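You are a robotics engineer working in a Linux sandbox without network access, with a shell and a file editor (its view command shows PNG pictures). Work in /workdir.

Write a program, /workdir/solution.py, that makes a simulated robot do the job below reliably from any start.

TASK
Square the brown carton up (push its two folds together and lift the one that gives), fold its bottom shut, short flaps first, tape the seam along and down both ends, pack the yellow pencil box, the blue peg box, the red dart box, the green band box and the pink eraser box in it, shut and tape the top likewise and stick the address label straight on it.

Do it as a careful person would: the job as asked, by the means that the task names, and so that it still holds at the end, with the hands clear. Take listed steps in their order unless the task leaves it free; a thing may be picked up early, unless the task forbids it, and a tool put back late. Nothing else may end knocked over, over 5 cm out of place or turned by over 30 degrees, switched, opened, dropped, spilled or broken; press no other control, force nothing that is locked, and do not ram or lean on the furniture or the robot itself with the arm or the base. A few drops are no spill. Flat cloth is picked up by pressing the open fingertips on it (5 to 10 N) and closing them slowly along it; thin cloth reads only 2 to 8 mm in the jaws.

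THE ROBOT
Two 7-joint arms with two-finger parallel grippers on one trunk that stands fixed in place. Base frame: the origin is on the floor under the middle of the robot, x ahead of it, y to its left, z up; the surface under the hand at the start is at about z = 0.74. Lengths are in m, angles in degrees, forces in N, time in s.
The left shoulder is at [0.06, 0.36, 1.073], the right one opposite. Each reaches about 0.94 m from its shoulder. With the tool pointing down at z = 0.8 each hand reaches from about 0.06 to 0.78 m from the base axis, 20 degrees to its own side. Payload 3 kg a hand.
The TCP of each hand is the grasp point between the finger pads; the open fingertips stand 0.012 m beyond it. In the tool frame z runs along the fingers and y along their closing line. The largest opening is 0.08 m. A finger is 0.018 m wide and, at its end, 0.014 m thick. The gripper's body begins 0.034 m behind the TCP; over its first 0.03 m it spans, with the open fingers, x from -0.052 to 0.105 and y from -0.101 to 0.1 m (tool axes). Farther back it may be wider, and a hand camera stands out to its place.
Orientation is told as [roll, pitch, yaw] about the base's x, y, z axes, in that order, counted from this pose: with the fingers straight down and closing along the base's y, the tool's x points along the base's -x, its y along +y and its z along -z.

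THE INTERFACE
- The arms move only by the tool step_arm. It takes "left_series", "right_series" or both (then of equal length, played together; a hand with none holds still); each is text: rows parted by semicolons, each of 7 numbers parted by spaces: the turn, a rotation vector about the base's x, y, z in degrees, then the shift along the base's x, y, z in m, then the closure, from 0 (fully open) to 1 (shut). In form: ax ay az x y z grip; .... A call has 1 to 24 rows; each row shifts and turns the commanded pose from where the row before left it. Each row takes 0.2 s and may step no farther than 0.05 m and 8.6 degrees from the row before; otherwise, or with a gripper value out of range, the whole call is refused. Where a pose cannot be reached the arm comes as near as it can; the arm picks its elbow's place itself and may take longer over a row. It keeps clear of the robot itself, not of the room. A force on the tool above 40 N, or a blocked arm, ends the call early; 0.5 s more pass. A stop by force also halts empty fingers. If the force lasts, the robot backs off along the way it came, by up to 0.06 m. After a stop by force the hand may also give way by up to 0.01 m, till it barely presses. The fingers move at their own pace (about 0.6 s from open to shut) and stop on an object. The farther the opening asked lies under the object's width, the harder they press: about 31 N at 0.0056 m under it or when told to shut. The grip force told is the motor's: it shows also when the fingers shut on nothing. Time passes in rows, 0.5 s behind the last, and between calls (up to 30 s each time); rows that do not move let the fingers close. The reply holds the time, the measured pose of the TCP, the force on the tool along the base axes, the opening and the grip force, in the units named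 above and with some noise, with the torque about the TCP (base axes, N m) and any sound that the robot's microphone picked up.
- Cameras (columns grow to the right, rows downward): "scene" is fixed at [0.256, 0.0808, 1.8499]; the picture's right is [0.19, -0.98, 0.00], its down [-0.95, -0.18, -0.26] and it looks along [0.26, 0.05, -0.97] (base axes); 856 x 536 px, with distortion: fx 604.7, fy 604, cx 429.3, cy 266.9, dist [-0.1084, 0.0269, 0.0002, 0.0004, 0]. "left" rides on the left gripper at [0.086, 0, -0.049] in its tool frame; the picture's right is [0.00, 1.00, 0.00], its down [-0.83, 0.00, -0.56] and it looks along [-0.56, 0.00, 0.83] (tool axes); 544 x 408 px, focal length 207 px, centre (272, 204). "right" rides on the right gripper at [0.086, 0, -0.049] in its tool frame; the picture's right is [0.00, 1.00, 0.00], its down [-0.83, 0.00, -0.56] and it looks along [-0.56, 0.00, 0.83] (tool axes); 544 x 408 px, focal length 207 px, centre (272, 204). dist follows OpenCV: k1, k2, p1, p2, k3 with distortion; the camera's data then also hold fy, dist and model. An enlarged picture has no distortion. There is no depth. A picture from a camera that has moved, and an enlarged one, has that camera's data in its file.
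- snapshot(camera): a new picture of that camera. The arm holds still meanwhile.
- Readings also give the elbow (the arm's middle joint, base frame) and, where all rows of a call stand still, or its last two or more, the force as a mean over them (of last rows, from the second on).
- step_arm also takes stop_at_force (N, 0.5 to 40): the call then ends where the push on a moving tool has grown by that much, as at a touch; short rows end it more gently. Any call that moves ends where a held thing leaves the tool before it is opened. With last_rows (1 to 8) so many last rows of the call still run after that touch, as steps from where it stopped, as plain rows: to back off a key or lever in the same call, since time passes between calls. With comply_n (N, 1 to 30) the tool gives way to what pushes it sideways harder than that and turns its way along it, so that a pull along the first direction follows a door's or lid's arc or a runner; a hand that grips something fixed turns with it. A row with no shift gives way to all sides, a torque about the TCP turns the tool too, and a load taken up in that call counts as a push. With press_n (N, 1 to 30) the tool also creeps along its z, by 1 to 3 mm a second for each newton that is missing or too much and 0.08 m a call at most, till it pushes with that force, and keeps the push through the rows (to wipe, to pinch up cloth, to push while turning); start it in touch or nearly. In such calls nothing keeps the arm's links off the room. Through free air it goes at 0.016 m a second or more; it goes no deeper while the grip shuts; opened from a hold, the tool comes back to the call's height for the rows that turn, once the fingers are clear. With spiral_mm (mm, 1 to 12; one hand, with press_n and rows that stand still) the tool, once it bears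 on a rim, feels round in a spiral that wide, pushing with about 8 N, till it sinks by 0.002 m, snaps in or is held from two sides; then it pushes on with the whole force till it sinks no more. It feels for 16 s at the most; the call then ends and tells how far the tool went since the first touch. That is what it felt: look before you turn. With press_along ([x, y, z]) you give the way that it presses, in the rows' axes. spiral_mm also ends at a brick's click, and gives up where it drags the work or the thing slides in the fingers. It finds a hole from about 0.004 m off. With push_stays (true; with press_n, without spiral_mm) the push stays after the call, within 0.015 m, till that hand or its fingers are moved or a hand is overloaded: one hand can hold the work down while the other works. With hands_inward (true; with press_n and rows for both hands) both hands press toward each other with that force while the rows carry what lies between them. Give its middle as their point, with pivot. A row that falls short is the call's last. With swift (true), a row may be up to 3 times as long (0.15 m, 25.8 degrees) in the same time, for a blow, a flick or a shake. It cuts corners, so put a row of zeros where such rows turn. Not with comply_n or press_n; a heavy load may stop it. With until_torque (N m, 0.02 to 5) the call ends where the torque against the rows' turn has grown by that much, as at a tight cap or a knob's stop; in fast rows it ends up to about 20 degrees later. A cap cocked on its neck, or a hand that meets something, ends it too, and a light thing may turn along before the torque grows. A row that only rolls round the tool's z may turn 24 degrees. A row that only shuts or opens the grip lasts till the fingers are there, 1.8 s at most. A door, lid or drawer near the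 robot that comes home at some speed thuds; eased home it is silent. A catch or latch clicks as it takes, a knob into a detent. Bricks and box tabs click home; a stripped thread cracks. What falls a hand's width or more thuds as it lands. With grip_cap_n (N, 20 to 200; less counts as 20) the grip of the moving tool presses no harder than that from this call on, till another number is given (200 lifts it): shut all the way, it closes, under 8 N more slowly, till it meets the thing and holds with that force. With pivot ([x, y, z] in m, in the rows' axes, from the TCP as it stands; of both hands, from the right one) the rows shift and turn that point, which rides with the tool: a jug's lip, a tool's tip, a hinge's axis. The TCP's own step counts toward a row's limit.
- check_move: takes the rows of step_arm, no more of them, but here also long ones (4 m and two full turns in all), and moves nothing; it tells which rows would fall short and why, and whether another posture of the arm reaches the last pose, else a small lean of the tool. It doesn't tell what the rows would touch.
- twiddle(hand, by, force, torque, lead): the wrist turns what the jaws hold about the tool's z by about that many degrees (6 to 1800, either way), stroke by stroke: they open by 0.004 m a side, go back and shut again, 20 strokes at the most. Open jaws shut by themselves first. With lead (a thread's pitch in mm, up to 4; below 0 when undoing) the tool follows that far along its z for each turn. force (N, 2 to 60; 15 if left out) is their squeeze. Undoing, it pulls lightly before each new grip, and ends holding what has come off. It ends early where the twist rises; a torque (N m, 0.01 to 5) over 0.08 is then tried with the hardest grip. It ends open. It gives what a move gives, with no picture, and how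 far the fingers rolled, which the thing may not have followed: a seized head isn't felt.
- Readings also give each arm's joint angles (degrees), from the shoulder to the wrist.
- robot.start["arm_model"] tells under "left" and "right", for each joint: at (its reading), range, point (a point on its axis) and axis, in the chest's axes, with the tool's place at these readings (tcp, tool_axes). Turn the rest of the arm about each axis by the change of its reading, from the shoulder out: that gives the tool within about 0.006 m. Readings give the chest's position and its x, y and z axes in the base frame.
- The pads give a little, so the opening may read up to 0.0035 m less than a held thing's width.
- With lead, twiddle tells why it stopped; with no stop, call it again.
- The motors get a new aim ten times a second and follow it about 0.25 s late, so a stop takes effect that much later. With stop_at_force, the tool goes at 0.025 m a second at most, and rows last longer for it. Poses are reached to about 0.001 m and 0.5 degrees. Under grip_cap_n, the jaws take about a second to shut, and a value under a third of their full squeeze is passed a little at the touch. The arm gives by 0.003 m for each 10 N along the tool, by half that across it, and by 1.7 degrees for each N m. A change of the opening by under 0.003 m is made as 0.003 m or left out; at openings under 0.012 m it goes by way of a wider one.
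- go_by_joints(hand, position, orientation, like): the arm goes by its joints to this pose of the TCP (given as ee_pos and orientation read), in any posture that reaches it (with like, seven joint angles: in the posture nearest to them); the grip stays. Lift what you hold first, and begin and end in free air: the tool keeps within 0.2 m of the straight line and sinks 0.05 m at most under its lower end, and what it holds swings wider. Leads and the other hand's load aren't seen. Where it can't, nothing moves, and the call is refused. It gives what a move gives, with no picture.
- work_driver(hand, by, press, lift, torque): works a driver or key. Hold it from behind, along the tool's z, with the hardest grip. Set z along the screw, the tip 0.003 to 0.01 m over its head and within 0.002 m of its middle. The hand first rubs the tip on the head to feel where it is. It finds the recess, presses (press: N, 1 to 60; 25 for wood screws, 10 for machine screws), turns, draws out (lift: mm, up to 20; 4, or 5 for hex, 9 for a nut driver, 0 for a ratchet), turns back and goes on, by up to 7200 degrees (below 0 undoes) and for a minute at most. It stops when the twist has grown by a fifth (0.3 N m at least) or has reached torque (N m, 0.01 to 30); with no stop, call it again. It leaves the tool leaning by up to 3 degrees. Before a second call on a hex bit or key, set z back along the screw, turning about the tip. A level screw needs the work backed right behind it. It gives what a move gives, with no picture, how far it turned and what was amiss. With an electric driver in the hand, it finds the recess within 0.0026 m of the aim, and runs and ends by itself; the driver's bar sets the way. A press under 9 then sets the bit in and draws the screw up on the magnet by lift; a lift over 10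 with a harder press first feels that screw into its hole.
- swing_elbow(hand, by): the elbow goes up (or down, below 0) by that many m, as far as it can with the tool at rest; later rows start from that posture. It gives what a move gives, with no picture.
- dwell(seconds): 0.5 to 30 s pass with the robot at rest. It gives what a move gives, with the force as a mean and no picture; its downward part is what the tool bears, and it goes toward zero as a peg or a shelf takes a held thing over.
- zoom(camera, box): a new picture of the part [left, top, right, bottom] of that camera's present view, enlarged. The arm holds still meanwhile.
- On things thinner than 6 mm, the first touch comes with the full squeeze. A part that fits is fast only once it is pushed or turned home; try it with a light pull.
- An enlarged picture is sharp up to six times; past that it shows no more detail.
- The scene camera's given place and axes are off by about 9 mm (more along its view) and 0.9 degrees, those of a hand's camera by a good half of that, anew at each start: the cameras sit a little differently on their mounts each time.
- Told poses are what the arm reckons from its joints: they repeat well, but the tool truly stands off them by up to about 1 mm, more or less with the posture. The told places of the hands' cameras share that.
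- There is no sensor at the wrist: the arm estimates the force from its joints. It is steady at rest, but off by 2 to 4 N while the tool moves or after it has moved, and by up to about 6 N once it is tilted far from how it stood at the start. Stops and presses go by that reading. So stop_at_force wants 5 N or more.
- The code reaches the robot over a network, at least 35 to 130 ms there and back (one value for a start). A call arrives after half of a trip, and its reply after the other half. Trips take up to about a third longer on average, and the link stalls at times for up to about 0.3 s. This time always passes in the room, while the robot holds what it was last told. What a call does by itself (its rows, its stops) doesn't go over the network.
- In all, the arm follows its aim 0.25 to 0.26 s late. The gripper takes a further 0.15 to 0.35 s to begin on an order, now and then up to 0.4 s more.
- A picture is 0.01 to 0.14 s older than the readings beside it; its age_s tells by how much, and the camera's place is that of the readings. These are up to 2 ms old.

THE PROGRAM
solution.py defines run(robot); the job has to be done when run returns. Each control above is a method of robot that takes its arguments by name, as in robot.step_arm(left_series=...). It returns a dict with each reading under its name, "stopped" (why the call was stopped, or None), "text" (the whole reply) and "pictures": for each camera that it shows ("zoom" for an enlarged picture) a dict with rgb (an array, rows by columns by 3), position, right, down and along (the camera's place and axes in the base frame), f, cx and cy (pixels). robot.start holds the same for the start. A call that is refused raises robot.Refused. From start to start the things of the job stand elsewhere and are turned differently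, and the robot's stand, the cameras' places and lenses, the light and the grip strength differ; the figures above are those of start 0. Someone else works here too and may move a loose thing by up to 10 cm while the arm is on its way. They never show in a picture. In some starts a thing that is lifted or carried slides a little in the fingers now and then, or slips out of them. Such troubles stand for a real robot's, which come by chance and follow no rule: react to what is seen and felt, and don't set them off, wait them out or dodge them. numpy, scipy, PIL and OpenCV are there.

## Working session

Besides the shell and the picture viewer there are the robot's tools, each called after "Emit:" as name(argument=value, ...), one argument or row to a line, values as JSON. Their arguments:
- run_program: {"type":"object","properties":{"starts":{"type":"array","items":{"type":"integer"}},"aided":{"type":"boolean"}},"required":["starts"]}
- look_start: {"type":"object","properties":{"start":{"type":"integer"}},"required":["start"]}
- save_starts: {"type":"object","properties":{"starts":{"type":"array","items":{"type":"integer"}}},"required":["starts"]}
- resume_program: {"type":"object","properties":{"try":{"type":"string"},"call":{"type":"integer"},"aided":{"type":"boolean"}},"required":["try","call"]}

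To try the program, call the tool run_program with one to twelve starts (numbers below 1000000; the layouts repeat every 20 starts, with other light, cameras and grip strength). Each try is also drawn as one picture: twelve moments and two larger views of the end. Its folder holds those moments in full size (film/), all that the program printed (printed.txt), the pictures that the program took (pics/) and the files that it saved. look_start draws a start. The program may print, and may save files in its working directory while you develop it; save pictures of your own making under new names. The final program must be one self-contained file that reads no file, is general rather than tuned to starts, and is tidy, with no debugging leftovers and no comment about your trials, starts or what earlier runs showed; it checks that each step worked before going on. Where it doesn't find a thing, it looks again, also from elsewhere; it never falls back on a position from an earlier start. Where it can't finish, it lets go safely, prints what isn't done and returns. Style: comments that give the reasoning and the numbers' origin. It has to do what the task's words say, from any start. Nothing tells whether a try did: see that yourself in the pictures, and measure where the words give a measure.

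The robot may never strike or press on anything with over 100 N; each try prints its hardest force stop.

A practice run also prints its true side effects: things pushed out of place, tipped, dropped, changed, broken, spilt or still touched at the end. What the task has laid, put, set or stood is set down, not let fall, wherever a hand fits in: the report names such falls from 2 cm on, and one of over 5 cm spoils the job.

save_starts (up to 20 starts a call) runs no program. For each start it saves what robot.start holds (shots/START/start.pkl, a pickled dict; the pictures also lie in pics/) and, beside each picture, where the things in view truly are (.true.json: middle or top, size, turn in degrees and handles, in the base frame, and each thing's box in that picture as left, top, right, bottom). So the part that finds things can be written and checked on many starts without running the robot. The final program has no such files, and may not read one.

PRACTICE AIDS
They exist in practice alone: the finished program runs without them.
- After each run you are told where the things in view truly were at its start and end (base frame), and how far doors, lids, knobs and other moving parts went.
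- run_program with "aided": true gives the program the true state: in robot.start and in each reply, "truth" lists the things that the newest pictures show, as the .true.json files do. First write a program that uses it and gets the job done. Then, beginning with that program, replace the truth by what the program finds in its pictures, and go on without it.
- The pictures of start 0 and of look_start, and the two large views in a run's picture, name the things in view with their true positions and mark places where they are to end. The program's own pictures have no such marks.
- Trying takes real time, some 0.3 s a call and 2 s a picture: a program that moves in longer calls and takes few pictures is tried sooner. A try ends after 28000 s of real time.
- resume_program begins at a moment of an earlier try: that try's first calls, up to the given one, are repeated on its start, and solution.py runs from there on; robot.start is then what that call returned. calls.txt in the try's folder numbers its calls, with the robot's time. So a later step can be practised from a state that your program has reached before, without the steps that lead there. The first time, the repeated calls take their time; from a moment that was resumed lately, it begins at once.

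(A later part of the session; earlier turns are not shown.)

```bash
cd /workdir; ls; ls dev
```

```text
dev
pics
runs
shots
show_true.py
solution.py
start0
b.sh
col.py
core.py
devlib.py
dry.py
dryall.sh
dryjob.py
e.sh
fake.py
job.py
keep.py
kin.py
lay.py
mk.sh
mont.py
motion.py
pv.py
rect.py
st1.py
st2.py
stub.py
things.py
xlib.py
```

```bash
cd /workdir; cat dev/core.py dev/motion.py dev/things.py
```

```text
import math

import cv2
import numpy as np
from scipy.optimize import least_squares
from scipy.spatial.transform import Rotation

# ---------------------------------------------------------------- geometry

X, Y, Z = np.eye(3)
DOWN = np.diag([-1.0, 1.0, -1.0])  # tool axes at roll = pitch = yaw = 0
TABLE = 0.74


def vec(*values):
    return np.array(values, float)


def unit(v):
    return np.asarray(v, float) / np.linalg.norm(v)


def sin(degrees):
    return np.sin(np.radians(degrees))


def cos(degrees):
    return np.cos(np.radians(degrees))


def heading(degrees):
    return vec(cos(degrees), sin(degrees), 0)


def wrap(degrees, period=360):
    return (degrees + period / 2) % period - period / 2


def rot(axis, degrees):
    return Rotation.from_rotvec(unit(axis) * np.radians(degrees)).as_matrix()


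def turn_between(a, b):
    """Rotation vector (degrees, base axes) that takes the axes a to the axes b."""
    return Rotation.from_matrix(b @ np.swapaxes(a, -1, -2)).as_rotvec(degrees=True)


def tool_axes(z, x):
    """Tool axes with the fingers along z and the camera on the side of x."""
    z = unit(z)
    x = unit(x - z * (x @ z))
    return np.c_[x, np.cross(z, x), z]


def grid(xs, ys, zs):
    return np.array([(x, y, z) for x in xs for y in ys for z in zs], float)


def split(start, goal, step, turn):
    """Poses after start up to goal, in equal steps of at most step m and turn degrees."""
    w = turn_between(start[1], goal[1])
    n = max(1, math.ceil(max(np.linalg.norm(goal[0] - start[0]) / step, np.linalg.norm(w) / turn) - 1e-6))
    return n, lambda f: (start[0] + (goal[0] - start[0]) * f,
                         Rotation.from_rotvec(w * f, degrees=True).as_matrix() @ start[1])


class Failed(Exception):
    """A step did not work; the text says what was seen or felt."""


class NoWay(Failed):
    """No clear way leads to a pose; nothing has moved."""


# ---------------------------------------------------------------- arm model
# step_arm keeps the arms off each other but not off the room, and the room's wall runs
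# close by the left shoulder. So the program carries a model of the arms and chooses, before
# each stretch of work, a posture from which that stretch stays clear of everything.

# Link lengths and ranges are those of robot.start["arm_model"] with all joints turned to zero.
JOINT_LOW = vec(-164, -99, -164, 6, -164, -33, -209)
JOINT_HIGH = vec(164, 99, 164, 174, 164, 179, 119)
UPPER_ARM, FOREARM, WRIST = vec(0.0825, 0, 0.316), vec(-0.0825, 0, 0.384), vec(-0.088, 0, 0.207)

# Balls (x, y, z, radius) that fill the right arm's outline, link by link; the left arm is its
# mirror image. Each list is told from the joint that carries it, the last from the TCP.
LINK_BALLS = [np.array(balls) for balls in (
    [(0, 0.06, 0, 0.062), (0, -0.06, 0, 0.062), (0, 0, -0.1, 0.062)],
    [(0, 0, 0.1, 0.062), (0, 0, 0.16, 0.06), (0, 0, 0.22, 0.06)],
    [(0, 0.068, 0, 0.056), (0, 0, 0, 0.056), (0, -0.068, 0, 0.056), (-0.05, 0, -0.04, 0.055)],
    [(-0.05, 0, 0.04, 0.055), (-0.0825, 0, 0.1, 0.06), (-0.0825, 0, 0.16, 0.06)],
    [(0, 0.04, -0.18, 0.05), (0, 0.075, -0.13, 0.035), (0, 0.09, -0.08, 0.033), (0, 0.075, 0, 0.055)],
    [(0, 0, 0, 0.052), (-0.045, 0, 0, 0.05), (-0.088, 0, -0.035, 0.048), (-0.088, 0, 0.01, 0.048)],
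    [(0, y, z, 0.024) for y in (-0.08, -0.04, 0, 0.04, 0.08) for z in (-0.056, -0.085)]
    + [(0.092, 0, -0.066, 0.026), (-0.04, 0, -0.063, 0.02), (0, 0, -0.125, 0.046), (0, 0, -0.16, 0.046),
       (0, 0, -0.005, 0.017)])]
SHOULDER_BALLS = 6  # so many of them make up the shoulder and the upper arm,
ARM_BALLS = 21  # and so many the arm without its hand


def about(axis, degrees):
    """Stack of rotations about the y (1) or z (2) axis."""
    c, s = cos(degrees), sin(degrees)
    m = np.zeros(np.shape(c) + (3, 3))
    i, j = (axis + 1) % 3, (axis + 2) % 3
    m[..., axis, axis], m[..., i, i], m[..., j, j], m[..., j, i], m[..., i, j] = 1, c, c, s, -s
    return m


def joint_margin(q):
    return np.minimum(q - JOINT_LOW, JOINT_HIGH - q).min(-1)


class Arm:
    """One arm: its model, the pose it was last told and what it carries."""

    def __init__(self, name, chest):
        self.name = name
        self.sign = 1 if name == "right" else -1
        self.shoulder = chest + vec(0.06, -0.36 * self.sign, 0)
        self.load = np.zeros((0, 4))  # balls round what the hand holds, in tool axes
        self.pose = self.grip = self.joints = self.measured = self.force = self.width = None

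    def links(self, q):
        """Origin and axes of each link, for any stack of postures."""
        axes, R = [], np.eye(3)
        for i in range(7):
            R = R @ (about(1, q[..., i]) if i % 2 else about(2, self.sign * q[..., i]))
            axes.append(R)
        shoulder = self.shoulder + np.zeros(q.shape[:-1] + (3,))
        elbow = shoulder + axes[2] @ UPPER_ARM
        wrist = elbow + axes[3] @ FOREARM
        return [shoulder, shoulder, elbow, elbow, wrist, wrist, wrist + axes[5] @ WRIST], axes

    def balls(self, q):
        """Centres and radii of the balls round the arm and its load."""
        sets = [b * vec(1, self.sign, 1, 1) for b in LINK_BALLS]
        sets[-1] = np.r_[sets[-1], self.load]
        centres = [o[..., None, :] + b[:, :3] @ np.swapaxes(R, -1, -2) for o, R, b in zip(*self.links(q), sets)]
        return np.concatenate(centres, -2), np.concatenate(sets)[:, 3]

    def postures(self, pose):
        """All postures that reach a pose, in closed form, for every second degree of the last joint."""
        q7 = np.arange(JOINT_LOW[6], JOINT_HIGH[6], 2.0)
        hand = pose[1] @ about(2, -self.sign * q7)
        reach = pose[0] - self.shoulder - hand @ WRIST
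        upper, fore = np.linalg.norm(UPPER_ARM), np.linalg.norm(FOREARM)
        with np.errstate(invalid="ignore"):  # out of reach gives NaN, which the last line drops
            q4 = np.degrees(np.arccos(((reach ** 2).sum(1) - upper ** 2 - fore ** 2) / (2 * upper * fore))
                            + np.arcsin(UPPER_ARM[0] / upper) - np.arcsin(FOREARM[0] / fore))
            a, b = about(1, -q4) @ UPPER_ARM + FOREARM, np.einsum("nji,nj->ni", hand, reach)
            roll = np.degrees(np.arcsin(-b[:, 1] / a[:, 0]))
            found = []
            for q5 in (roll, 180 - roll):
                q6 = np.degrees(np.arctan2(a[:, 0] * cos(q5), a[:, 2]) - np.arctan2(b[:, 0], b[:, 2]))
                m = hand @ np.swapaxes(about(1, q4) @ about(2, q5) @ about(1, q6), 1, 2)
                for k in (1, -1):
                    q1, q2, q3 = np.degrees([np.arctan2(k * m[:, 1, 2], k * m[:, 0, 2]), k * np.arccos(m[:, 2, 2]),
                                             np.arctan2(k * m[:, 2, 1], -k * m[:, 2, 0])])
                    found.append(np.c_[wrap(np.c_[self.sign * q1, q2, self.sign * q3, q4, self.sign * q5, q6]), q7])
            found = np.concatenate(found)
            return found[joint_margin(found) > 0]

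    def follow(self, q, poses):
        """Postures along a path of rows, which the arm follows with the least turning of its joints."""
        path = [q]
        for start, goal in zip(poses, poses[1:]):
            n, at = split(start, goal, 0.04, 8)
            for k in range(1, n + 1):
                p, R = at(k / n)
                for _ in range(2):
                    origins, axes = self.links(q)
                    spin = np.stack([A[..., 1] if i % 2 else self.sign * A[..., 2] for i, A in enumerate(axes)], -2)
                    lever = origins[6][..., None, :] - np.stack(origins[:1] * 3 + origins[3:], -2)
                    J = np.concatenate([np.cross(spin, lever), spin], -1)
                    error = np.concatenate([p - origins[6], np.radians(turn_between(axes[6], R))], -1)
                    gain = np.linalg.solve(np.swapaxes(J, -1, -2) @ J + 1e-5 * np.eye(6), error[..., None])
                    q = q + np.degrees(J @ gain)[..., 0]
                path.append(q)
        return np.stack(path, -2)


# ---------------------------------------------------------------- moving


def gap(a, b):
    """Least distance between two sets of balls, for each posture of the first."""
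    apart = np.linalg.norm(a[0][..., :, None, :] - b[0], axis=-1)
    return (apart - a[1][:, None] - b[1]).min((-1, -2))


class Mover:
    """The robot's controls in terms of poses (TCP, tool axes), with the checks that they lack."""

    def __init__(self, robot):
        self.robot = robot
        reading = robot.dwell(seconds=0.5)
        self.left, self.right = (Arm(name, np.array(reading["chest position"])) for name in ("left", "right"))
        self.arms = (self.left, self.right)
        self.sounds = []
        self.wall = 0.51  # y of the room's wall: just beside the left shoulder till it has been seen
        self.leaflet = 0.62  # x of the leaflet's foot, likewise at its nearest
        self.blocks = {}  # things that stand in the way, as (lowest corner, highest corner)
        self.read(reading)
        for arm in self.arms:
            arm.pose = arm.measured
            arm.grip = 1.0 if reading[arm.name + "_gripper_force"] > 5 else float(np.clip(1 - arm.width / 0.08, 0, 1))

    def read(self, reply):
        for arm in self.arms:
            turn = Rotation.from_euler("xyz", reply[arm.name + "_orientation"], degrees=True)
            arm.measured = (np.array(reply[arm.name + "_ee_pos"]), turn.as_matrix() @ DOWN)
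            arm.joints = np.array(reply[arm.name + "_joint angles"])
            arm.force = np.array(reply[arm.name + "_ft_force"])
            arm.width = reply[arm.name + "_width"]
        for line in reply["text"].split("\n"):
            if line.startswith("heard"):
                self.sounds += line.split(":", 1)[1].replace(",", " ").split()
        return reply

    def other(self, arm):
        return self.right if arm is self.left else self.left

    def wait(self, seconds=0.5):
        self.read(self.robot.dwell(seconds=seconds))

    def rows(self, ways, step=0.045, turn=8.0, **options):
        """Take one hand, or both in step, through poses (TCP, axes[, closure]); tell if a touch ended it."""
        ways = {arm: [way] if isinstance(way, tuple) else way for arm, way in ways.items()}
        lines = {arm: [] for arm in ways}
        for i in range(len(next(iter(ways.values())))):
            legs = {arm: split(lines[arm][-1] if i else arm.pose, way[i], step, turn) for arm, way in ways.items()}
            n = max(leg[0] for leg in legs.values())
            for arm, way in ways.items():
                grip = way[i][2] if len(way[i]) > 2 else lines[arm][-1][2] if i else arm.grip
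                lines[arm] += [(*legs[arm][1](k / n), grip) for k in range(1, n + 1)]
        self.audit(lines)  # DEV
        for first in range(0, len(next(iter(lines.values()))), 24):
            series = {}
            for arm, line in lines.items():
                text = []
                for p, R, arm.grip in line[first:first + 24]:
                    text.append(" ".join(f"{v:.6f}" for v in (*turn_between(arm.pose[1], R), *(p - arm.pose[0]), arm.grip)))
                    arm.pose = (p, R)
                series[arm.name + "_series"] = "; ".join(text)
            stopped = self.read(self.robot.step_arm(**series, **options))["stopped"]
            if stopped or "press_n" in options:
                for arm in lines:
                    arm.pose = arm.measured
            if stopped:
                if "stop_at_force" in options and "blocked" not in stopped:
                    return True
                raise Failed("the arm was stopped: " + stopped)
        return False

    def line(self, arm, poses, **options):
        return self.rows({arm: poses}, **options)

    def shift(self, arm, by, **options):
        return self.line(arm, (arm.pose[0] + by, arm.pose[1]), **options)

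    def jaws(self, arm, opening):
        """Set the opening (m) and wait for the fingers."""
        self.line(arm, (*arm.pose, 1 - opening / 0.08))
        self.wait()

    def off_leaflet(self, points):
        """Distance from the leaflet, a sheet of 0.297 m that leans back by 27 degrees."""
        x, z = points[..., 0], points[..., 2] - TABLE
        return np.maximum(cos(27) * (self.leaflet - x) + sin(27) * z, z - 0.297 * cos(27))

    def room(self, arm, q, in_transit, against=None):
        """Clearance of postures, 1 being ample and 0 a touch or a joint at its end.

        At work the hand is meant to be near things, so then only the arm is kept off them.
        against gives postures of the other arm, where it will not stay as it is.
        """
        centres, radii = arm.balls(q)
        x, y, z = np.moveaxis(centres, -1, 0)
        free = self.off_leaflet(centres)
        free = np.minimum(free, z - TABLE - 0.08)  # the label feeder is the tallest of the low things
        free = np.minimum(free, x + 0.2)  # what stands behind the robot is never seen
        for low, high in self.blocks.values():
            free = np.minimum(free, np.linalg.norm(np.clip(centres, low, high) - centres, axis=-1))
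        free = (free - radii)[..., :None if in_transit else ARM_BALLS].min(-1)
        own = np.linalg.norm(centres[..., ARM_BALLS - 4:, None, :] - centres[..., None, :SHOULDER_BALLS, :], axis=-1)
        own = (own - radii[ARM_BALLS - 4:, None] - radii[:SHOULDER_BALLS]).min((-1, -2))
        other = self.other(arm)
        apart = np.min([gap((centres, radii), other.balls(p)) for p in ([other.joints] if against is None else against)], 0)
        # Nearer than about 0.02 m to itself the robot swings an elbow away, on the left into the wall.
        return np.stack([joint_margin(q) / 20, (self.wall - (y + radii).max(-1)) / 0.025, free / 0.03,
                         (own - 0.015) / 0.04, (apart - 0.02) / 0.04])

    def is_clear(self, arm, postures):
        """Whether the straight way in joint space through postures is free. Its ends may lie near things."""
        if min(map(joint_margin, postures[1:])) < 2:
            return False
        way = np.concatenate([np.linspace(a, b, 4 + int(np.abs(b - a).max() / 5)) for a, b in zip(postures, postures[1:])])
        tcp = arm.links(way)[0][6]
        gone = np.r_[0, np.cumsum(np.linalg.norm(np.diff(tcp, axis=0), axis=1))]
        room = self.room(arm, way, True)[1:]
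        needed = np.minimum(0.4, np.minimum(room[:, :1] + gone / 0.15, room[:, -1:] + (gone[-1] - gone) / 0.15))
        return (room > needed - 0.1).all() and tcp[:, 2].min() > min(tcp[0, 2], tcp[-1, 2]) - 0.03

    def choose(self, arm, poses, against=None):
        """Postures for the first pose, ranked by the clearance on the rows through the others."""
        q = arm.postures(poses[0])
        q = q[(np.abs(q[:, 0]) < 100) & (np.abs(q[:, 2]) < 130)]  # upper arm neither behind the back nor wrung
        if not len(q):
            return q, q[:, 0]
        q = q[::max(1, len(q) // 70)]
        path = arm.follow(q, poses)
        keep = np.unique(np.linspace(0, path.shape[1] - 1, 12).round().astype(int))
        clear = np.minimum(self.room(arm, path[:, keep], False, against).min((0, 2)), joint_margin(path).min(1) / 20)
        # A joint that whirls on a short row tells of a singular posture, where the model can't be trusted.
        clear = np.minimum(clear, (32 - np.abs(np.diff(path, axis=1)).max((1, 2), initial=0)) / 16)
        order = np.argsort(np.abs(q - arm.joints).sum(1) / 2000 + np.abs(q[:, 2]) / 300 - np.minimum(clear, 1))
        return q[order], clear[order]

    def reach(self, arm, poses, against=None):
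        """Go through free air to the first pose, in a posture that suits the rows through the others."""
        poses = [poses] if isinstance(poses, tuple) else poses
        options, clear = self.choose(arm, poses, against)
        goals = options[clear > max(0, clear.max(initial=0) - 0.35)][:6]
        self.plan_note(arm, options, clear, poses, against)  # DEV
        for _ in range(3):
            ways = self.ways(arm, goals, poses[0])
            way = next((w for w in ways if self.is_clear(arm, [arm.joints] + w)), None)
            if way is None:
                break
            try:
                for q in way:
                    self.swing(arm, q)
                return
            except self.robot.Refused as refusal:
                print("  !refused", refusal, np.round(arm.joints), np.round(q))  # DEV
                goals = goals[np.abs(goals - way[-1]).max(1) > 10]
        raise NoWay(f"the {arm.name} arm finds no clear way to {np.round(poses[0][0], 2)}")

    def swing(self, arm, goal):
        """Go straight in joint space, in pieces so nearly straight for the tool that go_by_joints keeps to them."""
        start = arm.joints
        tcp = arm.links(start + (goal - start) * np.linspace(0, 1, 9)[:, None])[0][6]
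        if np.linalg.norm(tcp - np.linspace(tcp[0], tcp[-1], 9), axis=1).max() > 0.12 or \
                tcp[:, 2].min() < min(tcp[0, 2], tcp[-1, 2]) - 0.03 or np.abs(goal - start).max() > 150:
            self.swing(arm, (start + goal) / 2)
            return self.swing(arm, goal)
        origins, axes = arm.links(goal)
        angles = Rotation.from_matrix(axes[6] @ DOWN).as_euler("xyz", degrees=True)
        reply = self.read(self.robot.go_by_joints(
            hand=arm.name, position=origins[6].tolist(), orientation=angles.tolist(), like=goal.tolist()))
        arm.pose = (origins[6], axes[6])
        self.way_note(arm, goal)  # DEV
        if reply["stopped"]:
            arm.pose = arm.measured
            raise Failed("the arm was stopped: " + reply["stopped"])

    def ways(self, arm, goals, pose):
        """Ways to the goal postures: straight first, then over higher poses, then by wider and wider detours."""
        yield from ([q] for q in goals)
        for rise in (0.06, 0.12, 0.2):
            above_start = arm.follow(arm.joints, [arm.pose, (arm.pose[0] + rise * Z, arm.pose[1])])[-1]
            for q in goals:
                above_goal = arm.follow(q, [pose, (pose[0] + rise * Z, pose[1])])[-1]
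                yield from ([above_goal, q], [above_start, q], [above_start, above_goal, q])
        chance = np.random.default_rng(0)
        for spread in np.linspace(8, 50, 120):
            for q in goals[:3]:
                ends = [arm.follow(p, [at, (at[0] + 0.05 * Z, at[1])])[-1] for p, at in ((arm.joints, arm.pose), (q, pose))]
                yield [ends[0], np.mean(ends, 0) + chance.normal(0, spread, 7), ends[1], q]


# ---------------------------------------------------------------- the things of the job
# Sizes are those of this carton, these boxes, this gun and this label, in m.

LONG, SHORT, CARD, FLAP = 0.2, 0.14, 0.0035, 0.07  # walls from crease to crease, thickness, flaps
SHORT_CREASE, LONG_CREASE = 0.042, 0.0455  # the flaps' creases, from the middle of the walls
RIM = LONG_CREASE + FLAP  # from there to the edge of an unfolded flap
LID = LONG_CREASE + CARD  # and to the face of a shut end
BOXES = {  # length, width, height; and the place in the carton, along the seam toward the robot
    "yellow pencil box": ((0.094, 0.046, 0.020), -0.045),
    "blue peg box": ((0.080, 0.044, 0.032), 0.003),
    "red dart box": ((0.090, 0.034, 0.022), 0.048),
    "green band box": ((0.054, 0.046, 0.034), -0.043),
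    "pink eraser box": ((0.050, 0.040, 0.026), 0.045),
}
LABEL_LENGTH, LABEL_WIDTH = 0.114, 0.076
FEEDER_WIDTH, FEEDER_TOP, FEEDER_SETBACK = 0.12, TABLE + 0.075, 0.026  # its middle lies behind the label's
# The gun is told from its roller: along the handle toward the head, across it toward the roll.
GUN_GRIP = (-0.18, 0.034)
GUN_MIDDLE = TABLE + 0.028  # height of the handle's middle where it lies on its side
GUN_BALLS = [(0, 0, 0.03), (-0.04, 0.02, 0.03), (-0.104, 0.059, 0.058), (-0.23, 0.034, 0.02), (-0.275, 0.034, 0.02)]
GUN_PITCH = 8  # the wrist leans toward the head, which keeps its joints off their ends while taping


class Carton:
    """The opened carton: lying on a short wall with the end in work toward the robot, or standing with it up.

    u points to that end, s along the long walls (toward the robot, or down), n across them to the
    right, and m along the short walls, skew degrees off n. flaps[end, side] holds the folds: end 0
    is the one in work, and the sides are those toward s, -s, n and -n.
    """

    def __init__(self, x, y, yaw, skew, lying, flaps):
        self.x, self.y, self.yaw, self.skew, self.lying = x, y, yaw, skew, lying
        self.flaps = np.array(flaps, float)
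        self.depth = LID - CARD / 2 if self.flaps[1].min() > 80 else RIM  # to the other end
        if lying:
            self.u = -heading(yaw)
            self.m = np.cross(Z, self.u)
            self.s = self.m * sin(skew) - Z * cos(skew)
            self.n = np.cross(self.u, self.s)
            self.centre = vec(x, y, TABLE + CARD + LONG / 2 * cos(skew))
        else:
            self.u, self.s = Z, -heading(yaw)
            self.n = np.cross(Z, self.s)
            self.m = self.n * cos(skew) + self.s * sin(skew)
            self.centre = vec(x, y, TABLE + self.depth)
        self.axes = np.c_[self.s, self.n, self.u]
        self.top = self.centre + self.u * LID

    def but(self, **changes):
        return Carton(**{**{k: getattr(self, k) for k in ("x", "y", "yaw", "skew", "lying", "flaps")}, **changes})

    def folded(self, sides, degrees):
        flaps = self.flaps.copy()
        flaps[0, sides] = degrees
        return self.but(flaps=flaps)

    def wall(self, side):
        """Middle of a wall's inner face, the way along it, its inward normal, its length and its flaps' crease."""
        k = 1 - 2 * (side % 2)
        if side < 2:
            return self.centre + k * self.s * LONG / 2, self.m, -k * np.cross(self.m, self.u), SHORT, SHORT_CREASE
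        return self.centre + k * self.m * SHORT / 2, self.s, -k * self.n, LONG, LONG_CREASE

    def corners(self):
        reach = LID if self.flaps[0].min() > 80 else RIM
        box = grid((-LONG / 2 - CARD, LONG / 2 + CARD), (-SHORT / 2 - CARD, SHORT / 2 + CARD), (-self.depth, reach))
        return self.centre + box @ np.array([self.s, self.m, self.u])
```

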